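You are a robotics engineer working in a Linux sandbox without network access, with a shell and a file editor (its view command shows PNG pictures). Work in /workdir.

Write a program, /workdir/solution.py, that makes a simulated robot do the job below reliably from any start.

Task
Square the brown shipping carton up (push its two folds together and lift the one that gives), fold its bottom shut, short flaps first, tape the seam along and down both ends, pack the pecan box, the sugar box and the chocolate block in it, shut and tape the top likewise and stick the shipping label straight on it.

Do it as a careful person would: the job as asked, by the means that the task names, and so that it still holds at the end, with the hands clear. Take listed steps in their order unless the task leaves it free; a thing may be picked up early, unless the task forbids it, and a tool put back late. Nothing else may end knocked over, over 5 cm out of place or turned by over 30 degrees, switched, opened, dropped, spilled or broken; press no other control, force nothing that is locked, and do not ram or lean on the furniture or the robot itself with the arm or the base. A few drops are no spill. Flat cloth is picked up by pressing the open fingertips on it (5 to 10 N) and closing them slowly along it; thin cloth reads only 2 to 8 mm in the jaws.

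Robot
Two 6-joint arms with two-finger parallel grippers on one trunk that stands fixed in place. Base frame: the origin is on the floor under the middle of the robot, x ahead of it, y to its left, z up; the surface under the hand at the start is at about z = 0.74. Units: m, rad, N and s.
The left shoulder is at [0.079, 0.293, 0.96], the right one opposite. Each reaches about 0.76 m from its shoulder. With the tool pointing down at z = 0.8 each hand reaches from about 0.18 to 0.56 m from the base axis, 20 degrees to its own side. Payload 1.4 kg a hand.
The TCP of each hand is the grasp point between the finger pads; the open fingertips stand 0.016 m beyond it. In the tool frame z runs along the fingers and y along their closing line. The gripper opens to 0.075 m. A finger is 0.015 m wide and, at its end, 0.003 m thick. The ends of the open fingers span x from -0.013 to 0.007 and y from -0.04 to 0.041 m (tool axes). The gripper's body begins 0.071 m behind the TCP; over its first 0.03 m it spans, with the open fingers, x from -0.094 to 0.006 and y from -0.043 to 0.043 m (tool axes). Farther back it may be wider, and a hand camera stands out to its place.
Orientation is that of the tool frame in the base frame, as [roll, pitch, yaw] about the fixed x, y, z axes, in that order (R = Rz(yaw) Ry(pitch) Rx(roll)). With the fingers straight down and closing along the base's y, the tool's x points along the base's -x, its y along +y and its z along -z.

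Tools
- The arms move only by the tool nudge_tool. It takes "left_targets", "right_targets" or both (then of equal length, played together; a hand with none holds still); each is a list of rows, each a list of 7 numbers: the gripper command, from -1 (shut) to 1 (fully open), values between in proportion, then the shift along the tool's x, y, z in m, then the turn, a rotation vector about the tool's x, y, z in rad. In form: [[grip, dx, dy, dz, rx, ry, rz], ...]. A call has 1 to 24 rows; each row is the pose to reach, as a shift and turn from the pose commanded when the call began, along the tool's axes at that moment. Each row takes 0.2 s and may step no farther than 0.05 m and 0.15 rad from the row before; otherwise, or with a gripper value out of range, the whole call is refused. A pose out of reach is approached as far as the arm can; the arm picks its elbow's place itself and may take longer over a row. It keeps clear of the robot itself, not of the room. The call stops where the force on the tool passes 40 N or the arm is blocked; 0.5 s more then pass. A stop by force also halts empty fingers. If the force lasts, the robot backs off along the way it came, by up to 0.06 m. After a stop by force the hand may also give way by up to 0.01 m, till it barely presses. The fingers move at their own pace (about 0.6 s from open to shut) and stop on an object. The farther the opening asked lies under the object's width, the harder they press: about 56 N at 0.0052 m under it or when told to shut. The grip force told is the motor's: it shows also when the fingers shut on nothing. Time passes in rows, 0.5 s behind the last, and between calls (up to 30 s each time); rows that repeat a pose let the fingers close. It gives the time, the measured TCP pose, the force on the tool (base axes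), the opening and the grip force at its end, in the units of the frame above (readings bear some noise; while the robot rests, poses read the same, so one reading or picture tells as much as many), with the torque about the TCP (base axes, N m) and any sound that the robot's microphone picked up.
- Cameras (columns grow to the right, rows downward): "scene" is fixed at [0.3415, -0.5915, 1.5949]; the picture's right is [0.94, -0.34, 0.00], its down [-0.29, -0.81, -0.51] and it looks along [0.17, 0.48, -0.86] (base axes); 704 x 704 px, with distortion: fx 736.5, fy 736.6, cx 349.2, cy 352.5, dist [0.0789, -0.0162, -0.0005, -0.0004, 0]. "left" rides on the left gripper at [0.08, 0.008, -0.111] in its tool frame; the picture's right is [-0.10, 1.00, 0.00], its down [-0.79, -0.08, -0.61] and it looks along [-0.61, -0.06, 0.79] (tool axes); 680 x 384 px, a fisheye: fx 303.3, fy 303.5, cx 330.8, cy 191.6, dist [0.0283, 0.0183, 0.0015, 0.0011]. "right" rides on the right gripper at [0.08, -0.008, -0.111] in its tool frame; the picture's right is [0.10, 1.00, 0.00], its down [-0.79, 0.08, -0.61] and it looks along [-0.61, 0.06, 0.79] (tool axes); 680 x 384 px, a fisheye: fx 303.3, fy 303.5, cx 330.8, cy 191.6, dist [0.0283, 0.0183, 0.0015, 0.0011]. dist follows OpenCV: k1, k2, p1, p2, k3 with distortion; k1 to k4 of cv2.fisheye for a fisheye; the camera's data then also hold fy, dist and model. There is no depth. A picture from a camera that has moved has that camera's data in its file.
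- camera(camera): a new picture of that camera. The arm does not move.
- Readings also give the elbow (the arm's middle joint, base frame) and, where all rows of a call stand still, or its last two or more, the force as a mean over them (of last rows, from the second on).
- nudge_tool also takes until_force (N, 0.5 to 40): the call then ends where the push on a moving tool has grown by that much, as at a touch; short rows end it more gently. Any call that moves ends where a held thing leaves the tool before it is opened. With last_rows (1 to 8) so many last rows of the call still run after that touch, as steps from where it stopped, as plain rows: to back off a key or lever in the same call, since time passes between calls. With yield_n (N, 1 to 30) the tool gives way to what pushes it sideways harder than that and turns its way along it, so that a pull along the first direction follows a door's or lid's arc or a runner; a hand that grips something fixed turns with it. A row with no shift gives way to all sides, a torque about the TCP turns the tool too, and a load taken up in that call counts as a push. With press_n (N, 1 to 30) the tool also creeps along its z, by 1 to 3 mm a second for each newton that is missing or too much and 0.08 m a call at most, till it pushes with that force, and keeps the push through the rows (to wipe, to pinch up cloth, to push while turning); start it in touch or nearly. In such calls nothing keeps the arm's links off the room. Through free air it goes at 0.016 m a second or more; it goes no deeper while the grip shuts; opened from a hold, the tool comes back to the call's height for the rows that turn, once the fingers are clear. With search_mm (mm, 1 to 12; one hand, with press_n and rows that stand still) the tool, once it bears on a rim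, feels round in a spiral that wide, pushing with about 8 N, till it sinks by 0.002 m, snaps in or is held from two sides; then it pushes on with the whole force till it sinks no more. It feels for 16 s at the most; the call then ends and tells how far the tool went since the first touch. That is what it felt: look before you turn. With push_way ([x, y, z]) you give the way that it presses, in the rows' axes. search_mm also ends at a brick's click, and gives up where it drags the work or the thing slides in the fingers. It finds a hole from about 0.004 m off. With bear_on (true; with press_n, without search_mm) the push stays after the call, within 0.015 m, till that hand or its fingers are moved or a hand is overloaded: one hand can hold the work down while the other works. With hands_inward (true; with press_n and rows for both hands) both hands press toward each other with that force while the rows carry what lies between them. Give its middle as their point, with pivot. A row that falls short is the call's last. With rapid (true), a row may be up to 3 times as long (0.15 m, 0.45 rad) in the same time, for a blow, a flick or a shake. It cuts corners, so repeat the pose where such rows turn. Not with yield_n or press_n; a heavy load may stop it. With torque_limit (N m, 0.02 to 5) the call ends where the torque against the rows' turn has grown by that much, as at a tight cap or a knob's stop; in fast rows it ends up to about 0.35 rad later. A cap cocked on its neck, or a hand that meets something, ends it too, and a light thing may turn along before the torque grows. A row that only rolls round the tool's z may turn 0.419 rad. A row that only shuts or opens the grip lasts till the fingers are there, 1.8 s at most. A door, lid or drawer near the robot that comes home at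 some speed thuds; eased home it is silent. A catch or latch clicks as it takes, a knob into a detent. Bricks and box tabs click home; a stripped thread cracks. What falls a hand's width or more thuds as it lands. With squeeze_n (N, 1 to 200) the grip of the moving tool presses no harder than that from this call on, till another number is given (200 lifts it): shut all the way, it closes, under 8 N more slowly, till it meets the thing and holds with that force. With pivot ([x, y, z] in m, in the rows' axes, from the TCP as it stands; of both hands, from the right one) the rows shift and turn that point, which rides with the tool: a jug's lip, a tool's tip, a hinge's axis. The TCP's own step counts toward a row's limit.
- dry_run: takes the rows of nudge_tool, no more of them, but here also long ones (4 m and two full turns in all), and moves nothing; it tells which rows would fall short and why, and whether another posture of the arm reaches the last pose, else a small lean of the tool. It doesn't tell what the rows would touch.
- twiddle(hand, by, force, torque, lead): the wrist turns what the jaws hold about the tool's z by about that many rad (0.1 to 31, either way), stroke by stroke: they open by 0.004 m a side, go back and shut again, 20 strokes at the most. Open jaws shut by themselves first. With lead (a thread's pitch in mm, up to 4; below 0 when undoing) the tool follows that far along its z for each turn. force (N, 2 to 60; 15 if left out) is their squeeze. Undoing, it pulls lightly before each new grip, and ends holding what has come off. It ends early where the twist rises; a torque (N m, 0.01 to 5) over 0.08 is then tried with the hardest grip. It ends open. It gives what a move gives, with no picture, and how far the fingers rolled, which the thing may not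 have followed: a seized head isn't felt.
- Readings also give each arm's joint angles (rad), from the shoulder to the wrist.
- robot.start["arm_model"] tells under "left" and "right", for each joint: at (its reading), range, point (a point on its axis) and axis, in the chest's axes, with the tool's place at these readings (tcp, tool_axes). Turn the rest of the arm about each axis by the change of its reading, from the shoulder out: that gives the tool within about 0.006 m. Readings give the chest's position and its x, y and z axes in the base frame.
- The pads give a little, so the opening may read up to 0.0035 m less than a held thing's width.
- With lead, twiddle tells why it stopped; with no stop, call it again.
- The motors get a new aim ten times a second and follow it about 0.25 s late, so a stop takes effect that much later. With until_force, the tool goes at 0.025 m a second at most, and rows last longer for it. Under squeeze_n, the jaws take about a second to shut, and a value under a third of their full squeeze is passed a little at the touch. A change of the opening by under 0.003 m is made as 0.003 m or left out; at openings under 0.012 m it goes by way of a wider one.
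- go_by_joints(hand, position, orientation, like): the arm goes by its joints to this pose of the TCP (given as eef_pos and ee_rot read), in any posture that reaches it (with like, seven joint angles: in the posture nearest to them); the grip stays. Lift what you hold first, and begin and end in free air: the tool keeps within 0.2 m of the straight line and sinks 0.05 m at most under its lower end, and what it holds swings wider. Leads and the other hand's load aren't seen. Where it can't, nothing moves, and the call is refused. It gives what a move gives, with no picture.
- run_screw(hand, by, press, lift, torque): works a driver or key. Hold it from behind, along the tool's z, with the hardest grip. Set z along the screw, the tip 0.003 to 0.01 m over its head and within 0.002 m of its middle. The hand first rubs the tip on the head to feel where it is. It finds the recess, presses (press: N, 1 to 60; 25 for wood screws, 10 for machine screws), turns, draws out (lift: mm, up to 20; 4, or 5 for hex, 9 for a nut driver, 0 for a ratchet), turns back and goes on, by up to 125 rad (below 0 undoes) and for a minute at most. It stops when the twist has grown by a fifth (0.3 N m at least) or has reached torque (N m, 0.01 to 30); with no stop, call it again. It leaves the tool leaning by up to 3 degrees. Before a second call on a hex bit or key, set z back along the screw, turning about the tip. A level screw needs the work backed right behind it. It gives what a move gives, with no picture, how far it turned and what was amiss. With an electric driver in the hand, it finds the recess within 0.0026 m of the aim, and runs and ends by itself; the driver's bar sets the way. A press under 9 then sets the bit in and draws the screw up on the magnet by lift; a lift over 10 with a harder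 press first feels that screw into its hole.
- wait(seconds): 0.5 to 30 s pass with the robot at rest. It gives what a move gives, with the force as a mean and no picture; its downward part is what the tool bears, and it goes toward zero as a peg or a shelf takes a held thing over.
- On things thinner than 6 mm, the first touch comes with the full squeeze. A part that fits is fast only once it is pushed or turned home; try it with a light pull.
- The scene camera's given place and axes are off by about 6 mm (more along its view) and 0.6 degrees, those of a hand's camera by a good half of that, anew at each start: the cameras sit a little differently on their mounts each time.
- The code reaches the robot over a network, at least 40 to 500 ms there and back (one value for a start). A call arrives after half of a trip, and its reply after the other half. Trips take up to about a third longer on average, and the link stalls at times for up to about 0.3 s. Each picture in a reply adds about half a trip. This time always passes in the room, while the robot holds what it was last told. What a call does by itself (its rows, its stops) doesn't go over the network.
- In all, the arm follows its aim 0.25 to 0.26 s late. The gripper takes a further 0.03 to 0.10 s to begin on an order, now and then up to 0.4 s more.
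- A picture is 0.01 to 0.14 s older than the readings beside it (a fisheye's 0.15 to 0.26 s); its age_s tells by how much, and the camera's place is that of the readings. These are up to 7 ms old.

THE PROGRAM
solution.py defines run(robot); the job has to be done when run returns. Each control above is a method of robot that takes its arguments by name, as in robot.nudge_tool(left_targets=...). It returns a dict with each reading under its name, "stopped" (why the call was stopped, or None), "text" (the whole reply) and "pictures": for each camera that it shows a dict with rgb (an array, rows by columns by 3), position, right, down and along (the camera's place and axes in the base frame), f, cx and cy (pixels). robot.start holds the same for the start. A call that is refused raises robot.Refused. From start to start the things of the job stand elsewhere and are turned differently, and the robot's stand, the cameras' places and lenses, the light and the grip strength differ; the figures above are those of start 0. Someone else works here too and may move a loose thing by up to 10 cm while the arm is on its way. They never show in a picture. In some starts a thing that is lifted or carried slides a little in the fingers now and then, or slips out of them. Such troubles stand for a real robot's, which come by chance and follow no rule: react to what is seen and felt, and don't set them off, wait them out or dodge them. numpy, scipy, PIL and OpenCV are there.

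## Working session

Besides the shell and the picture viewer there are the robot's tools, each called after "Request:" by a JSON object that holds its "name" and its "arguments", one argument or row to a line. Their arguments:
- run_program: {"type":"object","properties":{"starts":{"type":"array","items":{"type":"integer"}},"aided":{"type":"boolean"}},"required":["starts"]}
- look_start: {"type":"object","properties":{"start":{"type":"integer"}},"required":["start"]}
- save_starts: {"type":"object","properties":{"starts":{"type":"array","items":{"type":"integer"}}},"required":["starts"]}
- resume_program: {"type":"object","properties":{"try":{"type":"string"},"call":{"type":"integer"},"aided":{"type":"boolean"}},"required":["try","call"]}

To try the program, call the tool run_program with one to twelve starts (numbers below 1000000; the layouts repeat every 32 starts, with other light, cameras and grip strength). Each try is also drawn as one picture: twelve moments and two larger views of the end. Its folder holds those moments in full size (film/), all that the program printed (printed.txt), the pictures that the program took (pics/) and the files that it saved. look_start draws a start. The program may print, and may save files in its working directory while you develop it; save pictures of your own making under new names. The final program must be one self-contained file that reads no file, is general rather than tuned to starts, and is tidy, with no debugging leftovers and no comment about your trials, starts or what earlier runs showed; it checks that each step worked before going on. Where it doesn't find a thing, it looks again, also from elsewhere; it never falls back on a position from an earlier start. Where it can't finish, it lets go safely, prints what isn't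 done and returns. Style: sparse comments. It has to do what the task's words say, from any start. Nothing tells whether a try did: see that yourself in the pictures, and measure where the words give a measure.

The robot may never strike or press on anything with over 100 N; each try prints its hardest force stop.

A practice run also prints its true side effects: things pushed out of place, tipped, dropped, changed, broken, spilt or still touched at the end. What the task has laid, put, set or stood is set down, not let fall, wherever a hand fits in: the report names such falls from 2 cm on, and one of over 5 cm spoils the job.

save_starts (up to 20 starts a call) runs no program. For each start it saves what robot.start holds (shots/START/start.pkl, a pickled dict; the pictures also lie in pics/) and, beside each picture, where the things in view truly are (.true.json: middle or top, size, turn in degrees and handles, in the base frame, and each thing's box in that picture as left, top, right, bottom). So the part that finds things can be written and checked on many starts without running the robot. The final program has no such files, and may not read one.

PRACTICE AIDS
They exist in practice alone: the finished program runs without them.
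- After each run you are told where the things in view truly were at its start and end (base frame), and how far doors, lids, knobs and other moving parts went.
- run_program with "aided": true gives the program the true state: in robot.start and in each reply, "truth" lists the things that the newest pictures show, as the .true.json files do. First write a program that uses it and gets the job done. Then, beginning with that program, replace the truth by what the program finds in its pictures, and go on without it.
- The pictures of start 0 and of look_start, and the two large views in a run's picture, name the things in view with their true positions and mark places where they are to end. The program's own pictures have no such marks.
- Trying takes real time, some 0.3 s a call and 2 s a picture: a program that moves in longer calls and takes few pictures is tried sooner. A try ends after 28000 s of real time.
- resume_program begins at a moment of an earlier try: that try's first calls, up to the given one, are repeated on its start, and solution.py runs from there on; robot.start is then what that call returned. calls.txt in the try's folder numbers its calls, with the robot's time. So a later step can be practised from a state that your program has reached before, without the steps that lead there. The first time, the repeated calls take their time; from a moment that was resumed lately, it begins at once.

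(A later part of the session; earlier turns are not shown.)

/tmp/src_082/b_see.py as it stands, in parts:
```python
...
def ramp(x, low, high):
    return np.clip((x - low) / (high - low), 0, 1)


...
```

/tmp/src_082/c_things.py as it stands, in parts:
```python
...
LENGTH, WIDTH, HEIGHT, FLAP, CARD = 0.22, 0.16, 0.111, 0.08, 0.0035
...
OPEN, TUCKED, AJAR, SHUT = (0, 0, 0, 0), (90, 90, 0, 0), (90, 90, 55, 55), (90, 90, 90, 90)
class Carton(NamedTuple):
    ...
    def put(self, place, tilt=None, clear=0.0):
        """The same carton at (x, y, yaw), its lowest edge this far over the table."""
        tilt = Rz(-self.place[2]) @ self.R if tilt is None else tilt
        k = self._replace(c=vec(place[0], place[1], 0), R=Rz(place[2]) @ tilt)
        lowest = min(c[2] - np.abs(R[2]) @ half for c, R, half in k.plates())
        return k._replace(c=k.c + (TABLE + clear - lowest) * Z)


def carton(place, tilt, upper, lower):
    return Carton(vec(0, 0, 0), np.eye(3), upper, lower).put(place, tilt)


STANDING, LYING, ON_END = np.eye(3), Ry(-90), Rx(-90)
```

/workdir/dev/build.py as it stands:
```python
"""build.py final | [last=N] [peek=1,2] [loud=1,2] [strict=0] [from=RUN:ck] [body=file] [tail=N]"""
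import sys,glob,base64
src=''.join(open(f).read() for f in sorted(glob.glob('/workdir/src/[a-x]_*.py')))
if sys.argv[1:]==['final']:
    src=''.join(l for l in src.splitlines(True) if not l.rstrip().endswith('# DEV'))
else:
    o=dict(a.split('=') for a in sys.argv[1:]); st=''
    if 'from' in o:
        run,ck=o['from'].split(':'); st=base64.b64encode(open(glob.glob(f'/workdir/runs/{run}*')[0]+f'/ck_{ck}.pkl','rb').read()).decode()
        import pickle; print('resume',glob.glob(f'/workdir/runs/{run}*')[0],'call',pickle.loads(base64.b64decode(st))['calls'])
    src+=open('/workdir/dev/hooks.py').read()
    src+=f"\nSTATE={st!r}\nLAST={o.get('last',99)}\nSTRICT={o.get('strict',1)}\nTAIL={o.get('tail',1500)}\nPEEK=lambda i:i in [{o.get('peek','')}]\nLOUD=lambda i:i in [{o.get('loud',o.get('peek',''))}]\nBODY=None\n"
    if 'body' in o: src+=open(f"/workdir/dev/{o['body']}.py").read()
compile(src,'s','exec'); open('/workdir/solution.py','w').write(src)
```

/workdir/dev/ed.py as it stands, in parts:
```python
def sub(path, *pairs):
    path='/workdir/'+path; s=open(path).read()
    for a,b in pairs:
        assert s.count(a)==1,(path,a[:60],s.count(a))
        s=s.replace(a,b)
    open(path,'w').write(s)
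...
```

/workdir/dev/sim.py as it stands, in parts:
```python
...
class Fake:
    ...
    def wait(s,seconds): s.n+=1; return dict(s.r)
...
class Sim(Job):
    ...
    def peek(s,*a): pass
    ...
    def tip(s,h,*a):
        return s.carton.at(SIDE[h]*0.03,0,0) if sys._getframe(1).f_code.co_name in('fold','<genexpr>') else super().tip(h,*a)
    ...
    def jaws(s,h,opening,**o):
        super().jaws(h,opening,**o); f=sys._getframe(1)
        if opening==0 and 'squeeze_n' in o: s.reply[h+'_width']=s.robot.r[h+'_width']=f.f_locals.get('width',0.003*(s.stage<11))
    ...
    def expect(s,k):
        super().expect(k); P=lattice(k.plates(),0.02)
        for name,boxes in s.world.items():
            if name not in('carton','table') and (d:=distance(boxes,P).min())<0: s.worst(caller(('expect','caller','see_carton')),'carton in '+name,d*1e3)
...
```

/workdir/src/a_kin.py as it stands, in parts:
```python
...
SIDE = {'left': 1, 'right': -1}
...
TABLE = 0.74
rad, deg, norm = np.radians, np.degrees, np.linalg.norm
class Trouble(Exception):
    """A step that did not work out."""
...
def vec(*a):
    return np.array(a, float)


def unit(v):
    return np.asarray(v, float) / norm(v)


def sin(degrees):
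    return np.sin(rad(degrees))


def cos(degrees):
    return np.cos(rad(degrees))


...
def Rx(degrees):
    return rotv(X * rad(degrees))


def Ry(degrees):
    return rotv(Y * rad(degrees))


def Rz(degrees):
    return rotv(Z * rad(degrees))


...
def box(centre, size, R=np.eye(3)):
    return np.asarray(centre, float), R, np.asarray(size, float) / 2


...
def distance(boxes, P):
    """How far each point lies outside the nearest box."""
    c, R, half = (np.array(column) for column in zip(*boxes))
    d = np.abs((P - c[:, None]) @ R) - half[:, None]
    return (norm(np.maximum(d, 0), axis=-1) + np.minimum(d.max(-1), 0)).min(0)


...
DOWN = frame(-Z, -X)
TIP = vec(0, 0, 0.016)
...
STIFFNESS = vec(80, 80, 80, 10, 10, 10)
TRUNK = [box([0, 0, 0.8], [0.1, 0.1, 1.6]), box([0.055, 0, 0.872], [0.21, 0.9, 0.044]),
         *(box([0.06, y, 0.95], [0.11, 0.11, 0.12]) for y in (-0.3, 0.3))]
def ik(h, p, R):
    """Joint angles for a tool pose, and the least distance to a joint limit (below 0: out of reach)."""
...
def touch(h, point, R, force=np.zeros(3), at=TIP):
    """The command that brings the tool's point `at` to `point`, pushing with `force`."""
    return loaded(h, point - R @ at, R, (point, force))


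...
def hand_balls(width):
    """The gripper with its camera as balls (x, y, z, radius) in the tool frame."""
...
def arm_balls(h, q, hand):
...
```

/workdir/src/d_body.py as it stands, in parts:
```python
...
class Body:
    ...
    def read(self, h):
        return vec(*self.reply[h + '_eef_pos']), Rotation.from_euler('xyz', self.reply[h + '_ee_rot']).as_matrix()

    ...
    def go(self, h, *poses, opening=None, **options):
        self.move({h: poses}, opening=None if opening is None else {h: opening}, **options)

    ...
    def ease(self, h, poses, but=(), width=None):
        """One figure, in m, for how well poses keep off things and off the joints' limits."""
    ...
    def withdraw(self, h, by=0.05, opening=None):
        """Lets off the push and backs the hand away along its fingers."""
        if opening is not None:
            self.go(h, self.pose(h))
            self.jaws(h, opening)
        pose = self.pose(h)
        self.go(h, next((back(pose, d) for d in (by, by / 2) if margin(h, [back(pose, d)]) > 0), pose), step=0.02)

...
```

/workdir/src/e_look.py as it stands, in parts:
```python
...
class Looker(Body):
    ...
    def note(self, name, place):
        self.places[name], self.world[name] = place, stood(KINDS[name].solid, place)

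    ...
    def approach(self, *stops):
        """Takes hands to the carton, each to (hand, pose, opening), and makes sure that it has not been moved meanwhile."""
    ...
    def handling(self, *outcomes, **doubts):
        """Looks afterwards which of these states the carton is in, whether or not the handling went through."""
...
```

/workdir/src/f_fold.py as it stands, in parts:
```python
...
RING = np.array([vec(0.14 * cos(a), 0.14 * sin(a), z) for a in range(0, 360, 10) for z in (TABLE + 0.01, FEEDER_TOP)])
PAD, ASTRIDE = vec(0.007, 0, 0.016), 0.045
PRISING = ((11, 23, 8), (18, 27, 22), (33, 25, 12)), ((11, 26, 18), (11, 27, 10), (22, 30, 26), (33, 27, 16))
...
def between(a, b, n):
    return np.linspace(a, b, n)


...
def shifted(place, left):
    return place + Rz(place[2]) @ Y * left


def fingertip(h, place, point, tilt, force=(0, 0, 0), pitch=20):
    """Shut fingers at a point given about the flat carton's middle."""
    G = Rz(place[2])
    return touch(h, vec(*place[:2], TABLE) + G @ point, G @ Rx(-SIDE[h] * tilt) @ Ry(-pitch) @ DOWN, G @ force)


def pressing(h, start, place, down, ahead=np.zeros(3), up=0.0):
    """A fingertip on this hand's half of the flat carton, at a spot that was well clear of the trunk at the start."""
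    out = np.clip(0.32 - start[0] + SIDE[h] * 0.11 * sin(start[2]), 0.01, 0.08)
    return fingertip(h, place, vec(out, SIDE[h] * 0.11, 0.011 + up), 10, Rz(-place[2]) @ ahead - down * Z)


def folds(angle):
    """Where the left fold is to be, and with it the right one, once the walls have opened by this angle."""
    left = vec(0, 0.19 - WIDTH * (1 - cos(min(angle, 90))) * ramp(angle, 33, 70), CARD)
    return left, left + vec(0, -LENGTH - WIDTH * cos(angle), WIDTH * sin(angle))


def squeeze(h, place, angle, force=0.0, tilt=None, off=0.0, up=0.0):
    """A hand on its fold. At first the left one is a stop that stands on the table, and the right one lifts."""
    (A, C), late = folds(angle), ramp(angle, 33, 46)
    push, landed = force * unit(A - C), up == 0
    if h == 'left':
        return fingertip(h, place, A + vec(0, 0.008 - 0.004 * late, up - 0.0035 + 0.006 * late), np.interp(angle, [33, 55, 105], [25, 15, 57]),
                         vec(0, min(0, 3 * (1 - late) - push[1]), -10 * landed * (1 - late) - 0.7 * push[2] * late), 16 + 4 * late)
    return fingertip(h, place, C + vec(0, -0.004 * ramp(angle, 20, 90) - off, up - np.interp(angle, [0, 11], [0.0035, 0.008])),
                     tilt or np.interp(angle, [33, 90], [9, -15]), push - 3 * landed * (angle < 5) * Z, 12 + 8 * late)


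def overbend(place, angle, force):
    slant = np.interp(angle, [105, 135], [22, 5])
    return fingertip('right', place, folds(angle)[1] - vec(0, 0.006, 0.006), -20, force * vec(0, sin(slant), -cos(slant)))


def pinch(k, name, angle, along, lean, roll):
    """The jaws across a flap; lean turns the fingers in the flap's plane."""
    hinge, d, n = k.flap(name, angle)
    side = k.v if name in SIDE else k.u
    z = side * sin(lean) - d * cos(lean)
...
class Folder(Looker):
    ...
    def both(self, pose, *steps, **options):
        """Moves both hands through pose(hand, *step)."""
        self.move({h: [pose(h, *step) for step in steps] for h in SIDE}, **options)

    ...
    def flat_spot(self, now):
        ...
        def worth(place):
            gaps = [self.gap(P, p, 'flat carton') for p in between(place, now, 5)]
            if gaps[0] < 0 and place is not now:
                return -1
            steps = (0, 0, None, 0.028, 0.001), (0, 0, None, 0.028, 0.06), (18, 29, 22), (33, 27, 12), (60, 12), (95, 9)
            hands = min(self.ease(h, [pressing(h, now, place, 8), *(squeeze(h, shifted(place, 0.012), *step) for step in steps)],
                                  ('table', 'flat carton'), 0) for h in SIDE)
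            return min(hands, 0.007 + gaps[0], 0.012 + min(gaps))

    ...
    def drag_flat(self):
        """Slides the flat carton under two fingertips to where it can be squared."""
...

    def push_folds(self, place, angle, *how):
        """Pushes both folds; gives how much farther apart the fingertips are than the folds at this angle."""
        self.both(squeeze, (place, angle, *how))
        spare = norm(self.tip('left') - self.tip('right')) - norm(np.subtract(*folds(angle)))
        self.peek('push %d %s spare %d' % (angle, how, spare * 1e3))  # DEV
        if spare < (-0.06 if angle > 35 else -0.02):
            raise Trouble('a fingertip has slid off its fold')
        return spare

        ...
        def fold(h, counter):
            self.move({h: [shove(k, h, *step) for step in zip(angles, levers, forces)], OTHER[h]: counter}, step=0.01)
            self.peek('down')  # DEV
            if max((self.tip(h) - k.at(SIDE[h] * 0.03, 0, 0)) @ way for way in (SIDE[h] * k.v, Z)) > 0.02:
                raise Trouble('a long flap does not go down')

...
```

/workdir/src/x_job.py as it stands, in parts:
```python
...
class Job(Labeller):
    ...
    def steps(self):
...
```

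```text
truly, at the start (base frame, m): brown shipping carton middle [0.442, -0.057, 0.742], turned -105.0 degrees; pecan box middle [0.477, 0.201, 0.762], turned -85.0 degrees; brown shipping carton inside top [0.394, -0.044, 0.823], turned -105.0 degrees; sugar box middle [0.389, -0.401, 0.762], turned -75.0 degrees; chocolate block middle [0.381, 0.245, 0.753], turned 59.0 degrees; shipping label middle [0.593, 0.225, 0.815], turned -60.0 degrees; brown shipping carton back bottom flap middle [0.308, -0.186, 0.751], turned to 0.0 degrees (shut 90.0, open 0.0); brown shipping carton back wall middle [0.401, -0.211, 0.751], turned to 178.0 degrees (shut 90.0, open 0.0); brown shipping carton back top flap middle [0.494, -0.236, 0.751], turned to 0.0 degrees (shut 90.0, open 0.0); brown shipping carton front bottom flap middle [0.349, -0.032, 0.742], turned to 0.0 degrees (shut 90.0, open 0.0); brown shipping carton left bottom flap middle [0.361, -0.004, 0.748], turned to 0.0 degrees (shut 90.0, open 0.0); brown shipping carton left wall middle [0.45, -0.028, 0.748], turned to 2.0 degrees (shut 90.0, open 0.0); brown shipping carton front top flap middle [0.535, -0.082, 0.742], turned to 0.0 degrees (shut 90.0, open 0.0); brown shipping carton left top flap middle [0.539, -0.052, 0.748], turned to 0.0 degrees (shut 90.0, open 0.0); label feeder middle [0.615, 0.238, 0.777], turned -60.0 degrees; leaflet middle [0.756, -0.083, 0.873], turned -99.0 degrees
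truly, at the end (base frame, m): brown shipping carton middle [0.389, 0.035, 0.742], turned -94.0 degrees; pecan box middle [0.477, 0.201, 0.762], turned -85.0 degrees; brown shipping carton inside top [0.34, 0.038, 0.823], turned -94.0 degrees; sugar box middle [0.389, -0.401, 0.762], turned -75.0 degrees; chocolate block middle [0.381, 0.245, 0.753], turned 59.0 degrees; shipping label middle [0.593, 0.225, 0.815], turned -60.0 degrees; brown shipping carton left wall middle [0.391, 0.065, 0.748], turned to 2.0 degrees (shut 90.0, open 0.0); brown shipping carton right wall middle [0.376, -0.155, 0.745], turned to 2.0 degrees (shut 90.0, open 0.0); brown shipping carton left bottom flap middle [0.299, 0.071, 0.748], turned to 0.0 degrees (shut 90.0, open 0.0); brown shipping carton back wall middle [0.378, -0.125, 0.751], turned to 178.0 degrees (shut 90.0, open 0.0); brown shipping carton left top flap middle [0.483, 0.058, 0.748], turned to 0.0 degrees (shut 90.0, open 0.0); brown shipping carton right top flap middle [0.468, -0.161, 0.745], turned to -0.0 degrees (shut 90.0, open 0.0); brown shipping carton right bottom flap middle [0.284, -0.149, 0.745], turned to -0.0 degrees (shut 90.0, open 0.0); brown shipping carton front bottom flap middle [0.293, 0.041, 0.742], turned to 0.1 degrees (shut 90.0, open 0.0); brown shipping carton back top flap middle [0.474, -0.131, 0.751], turned to 0.0 degrees (shut 90.0, open 0.0); brown shipping carton front top flap middle [0.485, 0.028, 0.742], turned to 0.0 degrees (shut 90.0, open 0.0)
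truly, parts that move: brown shipping carton back bottom flap turns from 90 (shut) to 0 (open) degrees: 0 at the start, 0 to 0 on the way, 0 at the end; brown shipping carton back wall turns from 90 (shut) to 0 (open) degrees: 178 at the start, 171.7 to 178 on the way, 178 at the end; brown shipping carton back top flap turns from 90 (shut) to 0 (open) degrees: 0 at the start, 0 to 0 on the way, 0 at the end; brown shipping carton front bottom flap turns from 90 (shut) to 0 (open) degrees: 0 at the start, 0 to 0.1 on the way, 0.1 at the end; brown shipping carton left bottom flap turns from 90 (shut) to 0 (open) degrees: 0 at the start, 0 to 0 on the way, 0 at the end; brown shipping carton left wall turns from 90 (shut) to 0 (open) degrees: 2 at the start, 2 to 8.3 on the way, 2 at the end; brown shipping carton front top flap turns from 90 (shut) to 0 (open) degrees: 0 at the start, 0 to 0.1 on the way, 0 at the end; brown shipping carton left top flap turns from 90 (shut) to 0 (open) degrees: 0 at the start, 0 to 0 on the way, 0 at the end
                                                                                                                                                                                                                                                                                                                                                                                                                                                                                                                                                                                                                                                                                                                                                                                                                                                                                                                                                                                                                                                                                                                                                                                                                                                                                                                                                                                            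                                                                                                                                                                                                                                                                                                                                                                                                                                                                                                                                                                                                                                                                                                                                                                                                                                                                                                                                                                                                                                                                                 
6/16:14 3/0:- 0/0:- 6/0:- 3/12:-! 0/12:-! 6/12:21 3/20:17 0/20:-! 6/20:21 3/16:14 0/16:14
calls 290 time 393 real 697
```

```bash
cd /workdir; for s in 1 3 9 10 12 13; do echo == $s; grep -E '^[0-9]+ [0-9]+ [0-9]+ |^stopped' runs/087_start$s/printed.txt | awk '/^stopped/{print "    " substr($0,1,75); next} {key=$1"/"$2; if(key!=p){printf "\n%s: d%s lz%s rz%s w%s %s |", key, $5, $8, $11, $12, $13}; printf " %s:%s/%s", $3,$4,$5; p=key}' | grep -v '^[036]/0:' | tr -d ')' | cut -c1-190; echo; done
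```

```text
== 1

0/20: d384 lz743 rz758 w0.0000 0.0192 | 11:2.1/384 14:2.1/382 17:2.1/380 21:9.0/377
6/20: d379 lz747 rz759 w0.0065 0.0195 | 11:2.0/379 14:2.0/375 17:2.0/265
3/16: d385 lz740 rz757 w0.0013 0.0153 | 11:2.0/385 14:4.6/383
0/16: d384 lz739 rz758 w0.0000 0.0153 | 11:2.0/384 14:6.4/381
6/16: d387 lz741 rz757 w0.0052 0.0153 | 11:2.0/387 14:2.0/385 17:7.7/382
3/12: d383 lz741 rz758 w0.0013 0.0112 | 11:2.0/383 14:2.0/381 17:2.1/379 21:9.1/376
0/12: d381 lz741 rz756 w0.0000 0.0112 | 11:2.0/381 14:2.0/379 17:2.0/378 21:8.4/374
6/12: d385 lz741 rz759 w0.0055 0.0112 | 11:2.1/385 14:2.1/383 17:2.1/381 21:2.1/378 25:9.2/375    stopped in row 6 (left hand: the force on the tool passed its limit at 40 

== 3

3/12: d382 lz739 rz756 w0.0011 0.0112 | 11:2.0/382 14:2.0/380 17:2.0/378 21:6.7/376
0/12: d381 lz738 rz754 w0.0000 0.0112 | 11:2.0/381 14:2.0/379 17:6.7/377
6/12: d384 lz739 rz755 w0.0050 0.0112 | 11:2.0/384 14:4.7/382    stopped in row 4 (left hand: the force on the tool passed its limit at 40 
    stopped in row 6 (right hand: the force on the tool passed its limit at 40

6/20: d380 lz743 rz758 w0.0067 0.0193 | 11:2.0/380 14:2.0/377 17:2.0/376 21:2.1/374 25:6.8/371
3/16: d384 lz739 rz755 w0.0014 0.0151 | 11:2.0/384 14:5.6/382    stopped in row 6 (right hand: the force on the tool passed its limit at 40

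6/16: d386 lz739 rz756 w0.0050 0.0151 | 11:2.0/386 14:4.9/384

== 9

6/16: d379 lz748 rz754 w0.0066 0.0152 | 11:2.0/379 14:2.0/377 17:2.0/374 21:7.1/372
3/12: d382 lz748 rz754 w0.0016 0.0109 | 11:2.0/382 14:2.0/377 17:3.9/318
0/12: d346 lz755 rz758 w0.0000 0.0113 | 11:2.0/346
6/12: d349 lz757 rz759 w0.0059 0.0113 | 11:2.0/349    stopped in row 8 (left hand: the force on the tool passed its limit at 40 

0/20: d325 lz756 rz777 w0.0000 0.0199 | 11:2.0/325
6/20: d326 lz759 rz777 w0.0059 0.0199 | 11:2.0/326
3/16: d323 lz757 rz778 w0.0020 0.0160 | 11:2.0/323
0/16: d324 lz757 rz778 w0.0000 0.0160 | 11:2.0/324

== 10

6/16: d376 lz744 rz755 w0.0067 0.0154 | 11:2.0/376 14:2.0/374 17:3.8/373 21:8.6/370
3/12: d381 lz740 rz754 w0.0012 0.0113 | 11:2.0/381 14:2.0/379 17:2.0/377 21:8.0/374
0/12: d379 lz738 rz755 w0.0000 0.0113 | 11:2.0/379 14:2.0/377 17:2.5/375 21:8.7/372
6/12: d382 lz739 rz756 w0.0052 0.0113 | 11:2.0/382 14:3.1/380 17:8.1/377
3/20: d384 lz738 rz756 w0.0012 0.0194 | 11:2.0/384 14:2.0/382 17:8.0/379
0/20: d382 lz738 rz757 w0.0000 0.0194 | 11:2.0/382 14:2.0/381 17:7.6/378
6/20: d324 lz747 rz771 w0.0061 0.0200 | 11:2.0/324    stopped in row 5 (left hand: the force on the tool passed its limit at 40 

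0/16: d366 lz740 rz757 w0.0000 0.0165 | 11:2.0/366 14:2.0/364 17:2.0/362 21:2.0/359

== 12

6/16: d389 lz744 rz758 w0.0053 0.0151 | 11:2.0/389 14:4.7/386
3/12: d385 lz744 rz755 w0.0014 0.0112 | 11:2.0/385 14:2.0/383 17:2.0/381 21:6.9/378
0/12: d383 lz742 rz756 w0.0000 0.0112 | 11:2.0/383 14:2.0/381 17:6.1/380
6/12: d387 lz744 rz756 w0.0050 0.0112 | 11:2.1/387 14:6.5/384
3/20: d388 lz743 rz758 w0.0014 0.0193 | 11:2.0/388 14:2.0/387 17:7.2/384
0/20: d387 lz742 rz756 w0.0000 0.0193 | 11:2.0/387 14:4.0/385 17:7.4/382    stopped in row 7 (left hand: the force on the tool passed its limit at 40 

3/16: d387 lz744 rz759 w0.0034 0.0154 | 11:2.0/387 14:2.5/385 17:7.7/383
0/16: d369 lz743 rz761 w0.0000 0.0165 | 11:2.0/369 14:2.0/368 17:2.0/366 21:2.0/363 25:2.0/361 30:7.5/357

== 13

6/16: d388 lz742 rz757 w0.0053 0.0152 | 11:2.0/388 14:5.3/386
    stopped in row 4 (left hand: the force on the tool passed its limit at 40 

6/12: d386 lz741 rz756 w0.0051 0.0112 | 11:2.0/386 14:2.0/385 17:2.0/383 21:7.8/379
3/20: d388 lz741 rz758 w0.0013 0.0192 | 11:2.0/388 14:2.0/386 17:7.3/384    stopped in row 4 (right hand: the force on the tool passed its limit at 40

6/20: d390 lz742 rz758 w0.0051 0.0194 | 11:2.0/390 14:2.0/388 17:2.0/386 21:8.3/383
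3/16: d386 lz742 rz757 w0.0013 0.0152 | 11:2.0/386 14:5.7/384
0/16: d385 lz740 rz758 w0.0000 0.0154 | 11:2.0/385 14:7.2/382
```

```bash
cd /workdir; cat dev/lib.py | head -30; cat dev/ed.py; sed -n '/def square/,/def lug/p' /tmp/src_082/f_fold.py; grep -n "^SQUEEZE" /tmp/src_082/f_fold.py; sed -n 65,66p runs/086_start2/calls.txt | cut -c1-400; cat > /tmp/t.py <<'EOF'
exec(open('/workdir/dev/lib.py').read())
for pl in (vec(0.364,0.022,12.2),vec(0.371,0.019,9.4),vec(0.377,-0.06,11)):
  pl=shifted(pl,0.012)
  for h in SIDE:
    for st in ((0,0,None,0.028,0.001),(0,0,None,0.028),(18,27,22)):
        pose=squeeze(h,pl,*st); q=ik(h,*pose)[0]; H=hand_balls(0); B=arm_balls(h,q,H); d=distance(TRUNK,B[:,:3])-B[:,3]
        print(h,st,'hand %.3f'%d[:len(H)].min(),d[:len(H)].argmin(),'wrist %.3f'%d[len(H)+13:].min(),q.round(2))
EOF
python /tmp/t.py
```

```text
import glob,pickle,json,time,sys
from PIL import Image
for f in sorted(glob.glob('/workdir/src/[a-x]_*.py')): exec(compile(open(f).read(),f,'exec'))
np.set_printoptions(precision=4, suppress=True, linewidth=200)
def rpy(r): return Rotation.from_euler('xyz', r).as_matrix()
def dataset(start,run='064'):
    data,st,T=pickle.load(open(f'/workdir/runs/{run}_start{start}/data.pkl','rb')); rig=Rig()
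    return [View(c,p,{h:(vec(*r[h+'_eef_pos']),rpy(r[h+'_ee_rot'])) for h in SIDE},{h:hand_balls(r[h+'_width']) for h in SIDE},rig) for c,p,r in data],rig,T
def flat_true(T):
    w=T['c back wall']; yaw=heading(-vec(*w['axis'])); return vec(*(vec(*w['centre'])+Rz(yaw)@vec(0,0.08,0))[:2],yaw)
def draw(view,parts,cover=(),reach=6,gamma=0.8,im=None):
    im=np.clip(255*(view.rgb/255)**gamma,0,255).astype(np.uint8).copy() if im is None else im
    for colour,boxes in parts.items():
        keep,uv,n=outline(view,boxes,edge_marks(boxes,0.008),cover)
        if not len(keep): continue
        m=find_edges(view,colour,uv,n,reach)
        for p,x in zip(uv,m): cv2.circle(im,tuple((p*4).round().astype(int).tolist()),5,(0,255,0) if abs(x)<2 else (255,0,255),-1,shift=2)
    return im
def save(ims,cols=1,w=None,path='/tmp/a.png'):
    if w: ims=[cv2.resize(i,(w,int(w*i.shape[0]/i.shape[1])),interpolation=cv2.INTER_AREA) for i in ims]
    rows=[ims[i:i+cols] for i in range(0,len(ims),cols)]; w=max(i.shape[1] for i in ims)
    W=np.zeros((sum(max(i.shape[0] for i in r) for r in rows),w*cols,3),np.uint8); y=0
    for r in rows:
        for k,i in enumerate(r): W[y:y+i.shape[0],k*w:k*w+i.shape[1]]=i if i.ndim==3 else i[...,None]
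        y+=max(i.shape[0] for i in r)
    Image.fromarray(W).save(path)
def layout(s):
    T={}
    for c in ('scene','left','right'):
        for t in json.load(open(f'/workdir/shots/{s}/pics/000_{c}.true.json'))['things']: T[t['name'].replace('brown shipping carton','c')]=t
def sub(path, *pairs):
    path='/workdir/'+path; s=open(path).read()
    for a,b in pairs:
        assert s.count(a)==1,(path,a[:60],s.count(a))
        s=s.replace(a,b)
    open(path,'w').write(s)
def between(path,a,b,new):
    path='/workdir/'+path; s=open(path).read(); i=s.index(a); j=s.index(b,i) if b else len(s); open(path,'w').write(s[:i]+new+s[j:])
    def square(self):
        if self.carton is None:
            place, angle = self.drag_flat(), 0
        else:
            angle = 90 + self.carton.skew
            place = self.carton.place + Rz(self.carton.place[2]) @ Y * (LENGTH / 2 + WIDTH / 2 * cos(angle) - folds(angle)[0][1])

        def hands(h, *step):
            return squeeze(place, *step)[h]

        for h in SIDE:
            self.travel(h, hands(h, angle, 0, 0.018, 0.06), 0)
        self.both(hands, (angle, 0, 0.018), (angle, 0, 0.018))
        self.both(hands, (angle, 3), step=0.008)
        self.peek('contact')  # DEV
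        if angle < 11:
            for force in (10, 17, 22, 26, 28):
                self.both(hands, (11, force))
            self.peek('pressed')  # DEV
        for a, force in zip(*SQUEEZE):
            if a > angle:
                self.both(hands, (a, force))
                if a in (30, 55, 75, 95): self.peek(a)  # DEV
        self.world.pop('flat carton', None)
        self.expect(carton(place + Rz(place[2]) @ Y * -0.06, LYING, OPEN, OPEN))
        self.go('right', overbend(place, 105, 10))
        self.withdraw('left', 0.1)
        self.peek('alone')  # DEV
        self.go('right', *(overbend(place, a, 10) for a in (115, 125, 137)))
        self.wait(15)
        self.peek('over')  # DEV
        self.go('right', *(overbend(place, a, force) for a, force in ((110, 5), (90, 0), (75, -1), (60, -2))))
        self.withdraw('right')
        self.see_squared()

    def see_squared(self):
        k = self.carton
        try:
            self.see_carton(*(k._replace(skew=skew).put(k.place) for skew in (0, -25, -50)), skew=12)
        except Trouble:
            self.carton = None
            del self.world['carton']
            self.find('flat carton', SIDE)
        if self.carton is None or abs(self.carton.skew) > 14:
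            raise Trouble('the carton is not square')

    def lug(self, h, poses):
6:SQUEEZE = (14, 18, 24, 30, 38, 46, 55, 65, 75, 85, 95), (26, 23, 20, 18, 16, 15, 13, 11.5, 10, 9, 8.5)
65 105.1 s nudge_tool
66 106.0 s nudge_tool
left (0, 0, None, 0.028, 0.001) hand 0.024 8 wrist 0.096 [-0.01  0.33  2.64 -0.2   1.22  0.33]
left (0, 0, None, 0.028) hand 0.011 8 wrist 0.084 [-0.01  0.36  2.66 -0.16  1.29  0.31]
left (18, 27, 22) hand 0.019 8 wrist 0.097 [ 0.06  0.35  2.63 -0.27  0.92  0.41]
right (0, 0, None, 0.028, 0.001) hand 0.129 8 wrist 0.221 [0.25 0.62 1.96 0.34 1.43 0.07]
right (0, 0, None, 0.028) hand 0.125 8 wrist 0.218 [0.25 0.64 1.97 0.34 1.43 0.07]
right (18, 27, 22) hand 0.102 8 wrist 0.213 [0.36 0.55 1.95 0.41 0.78 0.22]
left (0, 0, None, 0.028, 0.001) hand 0.041 8 wrist 0.115 [-0.01  0.38  2.54 -0.14  1.2   0.28]
left (0, 0, None, 0.028) hand 0.027 8 wrist 0.105 [-0.01  0.41  2.56 -0.1   1.27  0.26]
left (18, 27, 22) hand 0.031 8 wrist 0.113 [ 0.07  0.4   2.54 -0.19  0.9   0.36]
right (0, 0, None, 0.028, 0.001) hand 0.124 8 wrist 0.217 [0.24 0.61 1.99 0.32 1.43 0.11]
right (0, 0, None, 0.028) hand 0.120 8 wrist 0.213 [0.24 0.62 2.   0.32 1.44 0.11]
right (18, 27, 22) hand 0.102 8 wrist 0.213 [0.35 0.53 1.98 0.36 0.79 0.25]
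left (0, 0, None, 0.028, 0.001) hand 0.041 8 wrist 0.108 [ 0.3   0.4   2.53 -0.25  1.34  0.61]
left (0, 0, None, 0.028) hand 0.024 8 wrist 0.098 [ 0.3   0.44  2.55 -0.17  1.4   0.59]
left (18, 27, 22) hand 0.052 8 wrist 0.112 [ 0.37  0.41  2.49 -0.44  1.07  0.68]
right (0, 0, None, 0.028, 0.001) hand 0.137 8 wrist 0.229 [ 0.03  0.62  1.97  0.37  1.38 -0.13]
right (0, 0, None, 0.028) hand 0.133 8 wrist 0.226 [ 0.03  0.63  1.97  0.37  1.39 -0.13]
right (18, 27, 22) hand 0.102 8 wrist 0.213 [ 0.13  0.57  1.95  0.64  0.74 -0.  ]
```

```bash
cd /workdir; cat > /tmp/e.py <<'EOF'
exec(open('/workdir/dev/ed.py').read())
F='src/f_fold.py'
between(F,'PAD, ASTRIDE =','\n\ndef between','''PAD, ASTRIDE, PRISING = vec(0.007, 0, 0.016), 0.045, 0.016
SQUEEZE = (16, 22), (24, 20), (34, 17), (46, 15), (55, 13), (65, 11.5), (75, 10), (85, 9), (95, 8.5)
''')
between(F,'def fingertip','def pressing','''def fingertip(h, place, point, tilt, force=(0, 0, 0), pitch=20, at=TIP):
    """A fingertip at a point given about the flat carton's middle."""
    G = Rz(place[2])
    return touch(h, vec(*place[:2], TABLE) + G @ point, G @ Rx(-SIDE[h] * tilt) @ Ry(-pitch) @ DOWN, G @ force, at)


''')
between(F,'def folds','def overbend','''def folds(angle):
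    """Where the left fold is to be, and with it the right one, once the walls have opened by this angle."""
    left = vec(0, 0.19 - WIDTH * (1 - cos(min(angle, 90))) * ramp(angle, 34, 70), CARD)
    return left, left + vec(0, -LENGTH - WIDTH * cos(angle), WIDTH * sin(angle))


def prise(h, place, angle, force=0.0, off=0.0, up=0.0, gap=PRISING):
    """A fingertip's edge in the crease of each fold. The lower right finger, on the table, sets the height of the upper one."""
    (A, C), edge = folds(angle), PAD - SIDE[h] * (0.003 + (h == 'right') * gap / 2) * Y
    push, landed = force * unit(A - C), up == 0
    if h == 'left':
        return fingertip(h, place, A + vec(0, off, up - 0.003), np.interp(angle, [70, 105], [25, 57]),
                         vec(0, -push[1] - 3 * (40 < angle), -landed * np.interp(angle, [34, 46], [6, 3])), 14, edge)
    return fingertip(h, place, C + vec(0, -off, up - 0.002), 25, push - 6 * landed * (angle < 3) * Z, 12, edge)


def squeeze(h, place, angle, force=0.0, off=0.0, up=0.0):
    """Once the walls have parted, the right fingers are shut and lie against their fold."""
    if h == 'left':
        return prise(h, place, angle, force, off, up)
    A, C = folds(angle)
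    return fingertip(h, place, C + vec(0, -0.005 - off, up - 0.013), np.interp(angle, [20, 90], [7, -15]), force * unit(A - C),
                     np.interp(angle, [20, 46], [12, 20]))


''')
sub(F,('''            steps = (0, 0, None, 0.028, 0.001), (0, 0, None, 0.028, 0.06), (18, 29, 22), (33, 27, 12), (60, 12), (95, 9)
            hands = min(self.ease(h, [pressing(h, now, place, 8), *(squeeze(h, shifted(place, 0.012), *step) for step in steps)],
                                  ('table', 'flat carton'), 0) for h in SIDE)
''','''            hands = min(self.ease(h, [pressing(h, now, place, 8), *(prise(h, place, 2, 0, 0.018, up) for up in (0.001, 0.05)),
                                      prise(h, place, 14, 25), squeeze(h, place, 60, 12), squeeze(h, place, 95, 9)],
                                  ('table', 'flat carton'), 0) for h in SIDE)
'''))
between(F,'    def push_folds','    def lug','''    def push_folds(self, pose, place, *steps, **options):
        """Takes both hands through (angle, force) steps; gives how much farther apart they are than the folds would be."""
        self.both(pose, *((place, *step) for step in steps), **options)
        spare = norm(self.tip('left') - self.tip('right')) - norm(np.subtract(*folds(steps[-1][0])))
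        self.peek('push %s spare %d' % (steps[-1], spare * 1e3))  # DEV
        if spare < -0.04:
            raise Trouble('a fingertip has slid off its fold')
        return spare

    def part_walls(self, place):
        """Pushes the flat carton's folds together and lifts the right one."""
        self.approach(*((h, prise(h, place, 2, 0, 0.018, 0.05), opening) for h, opening in (('left', 0), ('right', PRISING))))
        self.both(prise, (place, 2, 0, 0.018, 0.018))
        self.both(prise, (place, 2, 0, 0.018), step=0.005)
        self.push_folds(prise, place, (2, 3), (2, 11), step=0.008)
        shut = self.push_folds(prise, place, (7, 14), (8, 22))
        spare = self.push_folds(prise, place, (10, 26), (22, 24), (36, 21))
        self.both(prise, (place, 20, 14), (place, 8, 6), (place, 8, 0, 0.02))
        if spare > shut + 0.009:
            raise Trouble('the folds do not give')
        self.jaws('right', 0)

    def square(self):
        angle = 90 + self.carton.skew if self.carton else 0
        if angle < 15:
            if self.carton:
                self.note('flat carton', self.carton.place)
                del self.world['carton']
            self.carton, angle = None, 2
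            place = self.drag_flat()
            del self.world['flat carton']
            self.expect(carton(place, LYING, OPEN, OPEN)._replace(skew=-88.0).put(place))
        place = shifted(self.carton.place, LENGTH / 2 + WIDTH / 2 * cos(angle) - folds(angle)[0][1])
        outcomes = [self.carton._replace(skew=skew).put(shifted(place, aside)) for skew, aside in ((0, -0.07), (-25, -0.06), (-50, -0.03), (-80, 0))]
        with self.handling(*outcomes, skew=12):
            if angle < 15:
                self.part_walls(place)
                angle = 8
            else:
                self.approach(*((h, squeeze(h, place, angle, 0, 0.02, 0.06), 0) for h in SIDE))
                self.both(squeeze, (place, angle, 0, 0.02, 0.018))
            self.both(squeeze, (place, angle, 0, 0.02), (place, angle, 3), (place, angle, 8), step=0.007)
            for step in SQUEEZE:
                if step[0] > angle and self.push_folds(squeeze, place, step) > 0.035:
                    raise Trouble('the folds do not give')
            self.go('right', overbend(place, 105, 10))
            self.withdraw('left', 0.1)
            self.go('right', *(overbend(place, a, 10) for a in (115, 125, 137)))
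            self.wait(15)
            self.peek('over')  # DEV
            self.go('right', *(overbend(place, a, force) for a, force in ((110, 5), (90, 0), (75, -1), (60, -2))))
            self.withdraw('right')
        if abs(self.carton.skew) > 14:
            raise Trouble('the carton is not square')

''')
sub('src/a_kin.py',("box([0.055, 0, 0.872], [0.21, 0.9, 0.044])","box([0.06, 0, 0.872], [0.22, 0.9, 0.044])"))
EOF
python /tmp/e.py; cat dev/all.sh; cat dev/sim.py
```

```text
export OMP_NUM_THREADS=1 OPENBLAS_NUM_THREADS=1; (python3 dev/sim.py $(seq 0 15) "$@" > /tmp/s1.txt &  python3 dev/sim.py $(seq 16 31) "$@" > /tmp/s2.txt; wait); cat /tmp/s1.txt /tmp/s2.txt | grep '^[0-9]' | sed 's/calls.*s  *\[/[/; /calls.*s *$/d' | cut -c1-420
"""Kinematic stand-in: sim.py starts... ; prints troubles, least clearances and joint margins per stage"""
import sys,inspect,traceback,os
exec(open('/workdir/dev/lib.py').read())
L=pickle.load(open('/workdir/dev/layouts.pkl','rb'))
class Fake:
    class Refused(Exception): pass
    def __init__(s,st):
        s.r={k:v for k,v in st.items() if k!='pictures'}; s.start=dict(s.r); s.n=0; s.rows=0
    def nudge_tool(s,**kw):
        s.n+=1; s.r['stopped']=None; s.r['heard']='rip snap'
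        for h in SIDE:
            rows=kw.get(h+'_targets')
            if not rows: continue
            A=np.vstack([np.zeros(7),rows]); assert 1<=len(rows)<=24
            assert norm(np.diff(A[:,1:4],axis=0),axis=1).max()<=0.05
            assert max(norm(logr(rotv(a).T@rotv(b))) for a,b in zip(A[:,4:],A[1:,4:]))<=0.15
            p,R=vec(*s.r[h+'_eef_pos']),rpy(s.r[h+'_ee_rot'])
            s.r[h+'_eef_pos']=p+R@A[-1,1:4]; s.r[h+'_ee_rot']=Rotation.from_matrix(R@rotv(A[-1,4:])).as_euler('xyz'); s.r[h+'_width']=(A[-1,0]+1)*0.0375
        s.rows+=len(A)-1
        return dict(s.r)
    def wait(s,seconds): s.n+=1; return dict(s.r)
def caller(skip=('move','go','both','jaws','settle','step','caller','withdraw','to','rows')):
    f=sys._getframe()
    while f.f_code.co_name in skip: f=f.f_back
    return '%s:%d'%(f.f_code.co_name,f.f_lineno) if f.f_code.co_name!='travel' else 'travel<%s:%d'%(f.f_back.f_code.co_name,f.f_back.f_lineno)
class Sim(Job):
    pics=0
    def say(s,*a,**k):
        if LOUD: print('   ',*[np.round(x,3) if isinstance(x,(np.ndarray,float)) else x for x in a])
    def peek(s,*a): pass
    log_match=log_carton=log_stroke=checkpoint=peek_gun=peek
    def skip(s,i): s.stage=i; return i>LAST
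    def failed(s,name,t): s.notes.append('FAIL[%d] %s @%s'%(s.stage,t,' '.join('%s:%d'%(f.name,f.lineno) for f in traceback.extract_tb(t.__traceback__)[1:5]))); raise StopIteration
    def shoot(s,name): s.pics+=1
    def calibrate(s):
        for n,p in s.true.items(): s.note(n,p)
    def match(s,name,views,guess): s.note(name,guess); return guess
    def seek(s,name,views): return s.places[name]
    def match_carton(s,views,k,**kw): return k.put(k.place),1
    def gun_in_hand(s,grip): return grip
    def sight_roller(s,k,grip): return k
    def taped(s): return True
    def see_label(s,*a): return np.zeros(3)
    def push_folds(s,place,angle,*how): s.both(squeeze,(place,angle,*how)); return 0
    def tip(s,h,*a):
        return s.carton.at(SIDE[h]*0.03,0,0) if sys._getframe(1).f_code.co_name in('fold','<genexpr>') else super().tip(h,*a)
    def drag_flat(s):
        goal=s.flat_spot(s.places['flat carton']); old=s.find
        seen=[]
        def find(name,*a):
            if seen: s.note(name,goal)
            seen.append(1); return old(name,*a)
        s.find=find; r=super().drag_flat(); s.find=old; return r
    def jaws(s,h,opening,**o):
        super().jaws(h,opening,**o); f=sys._getframe(1)
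        if opening==0 and 'squeeze_n' in o: s.reply[h+'_width']=s.robot.r[h+'_width']=f.f_locals.get('width',0.003*(s.stage<11))
    def move(s,ways,step=0.015,turn=0.1,**kw):
        rows=s.rows(ways,step,turn); who=caller()
        if not who.startswith('travel'):
          n=len(next(iter(rows.values())))
          for i in range(0,n,2) if n>1 else [0]:
            B={}
            for h in SIDE:
                q,m=ik(h,*(rows[h][i] if h in rows else s.aim(h))); B[h]=arm_balls(h,q,s.shape(h))
                if h not in rows: continue
                if m<0.0: s.worst(who,h[0]+' limit',m*100)
                for name,boxes in {**s.world,'trunk':TRUNK}.items():
                    b=B[h][:len(s.shape(h))] if name=='trunk' else B[h]
                    if name in('carton','flat carton','table') or (name==sys._getframe(2).f_locals.get('name')): continue
                    if name=='tape gun' and who.split(':')[0] in('close_in','let_gun_go','shift_gun'): continue
                    d=(distance(boxes,b[:,:3])-b[:,3]).min()
                    if d<0: s.worst(who,h[0]+' '+name,d*1e3)
            d=apart(*B.values())
            if d<0.0: s.worst(who,'arms',d*1e3)
        return super().move(ways,step,turn,**kw)
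    def worst(s,who,what,d): key='[%d]%s %s'%(s.stage,who.split(':')[0] if not LOUD else who,what); s.bad[key]=min(s.bad.get(key,0),d)
    def expect(s,k):
        super().expect(k); P=lattice(k.plates(),0.02)
        for name,boxes in s.world.items():
            if name not in('carton','table') and (d:=distance(boxes,P).min())<0: s.worst(caller(('expect','caller','see_carton')),'carton in '+name,d*1e3)
if os.path.exists('/workdir/dev/sim_extra.py'): exec(open('/workdir/dev/sim_extra.py').read())
o=dict(a.split('=') for a in sys.argv[1:] if '=' in a); LAST=int(o.get('last',99)); LOUD=int(o.get('loud',0))
for n in [int(a) for a in sys.argv[1:] if '=' not in a] or range(32):
    job=Sim(Fake(pickle.load(open(f'/workdir/shots/{n}/start.pkl','rb')))); job.true=L[n]; job.notes=[]; job.bad={}; t=time.time()
    try: job.work()
    except StopIteration: pass
    except Exception: job.notes.append(traceback.format_exc()[-700:])
    print(n,'calls %d rows %d pics %d %.0fs'%(job.robot.n,job.robot.rows,job.pics,time.time()-t),'; '.join('%s %d'%x for x in job.bad.items() if x[1]<=-1),*job.notes,flush=True)
```

```bash
cd /workdir; cat > /tmp/e.py <<'EOF'
exec(open('/workdir/dev/ed.py').read())
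sub('src/f_fold.py',("(place, 8, 6), (place, 8, 0, 0.02))","(place, 10, 6), (place, 10, 0, 0.02))"),("                angle = 8\n","                angle = 10\n"),("SQUEEZE = (16, 22), (24, 20), (34, 17)","SQUEEZE = (22, 19), (34, 17)"))
sub('dev/sim.py',("def push_folds(s,place,angle,*how): s.both(squeeze,(place,angle,*how)); return 0","def push_folds(s,pose,place,*steps,**o): s.both(pose,*((place,*st) for st in steps),**o); return 0"))
EOF
python /tmp/e.py; python dev/build.py last=1 peek=1 strict=1 tail=900; time bash dev/all.sh | sed 's/\[1\]push_folds [lr] [a-z ]* -[0-9]*;\?//g'
```

```text
1 
4 [1]drag_flat l trunk -19; [1]part_walls l chocolate block -6; [1]part_walls r tape gun -4;  [1]square l chocolate block -7; [1]square l trunk -1; [2]lug l trunk -20
6  [1]square l chocolate block -1
9 [1]part_walls r tape gun -9; [1]part_walls l pecan box -10;   [1]square l pecan box -10
15 [1]part_walls l chocolate block -9;  [1]square l chocolate block -9
17 [1]part_walls r sugar box -4; [1]part_walls l pecan box -1;  [1]square l pecan box -2
19 [1]part_walls l chocolate block -10;  [1]square l chocolate block -10
22 [1]part_walls l chocolate block -17; [1]part_walls r tape gun -11;   [1]square l chocolate block -17
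23 [1]part_walls r sugar box -4; [1]square l label -2
25 [1]square l chocolate block -5
26 [1]square l chocolate block -1; [10]run_strip arms -5; [10]cut_strip arms -7
27 [2]lug l trunk -17
28 [1]part_walls r tape gun -4
real	3m15.418s
user	6m22.841s
sys	0m0.125s
```

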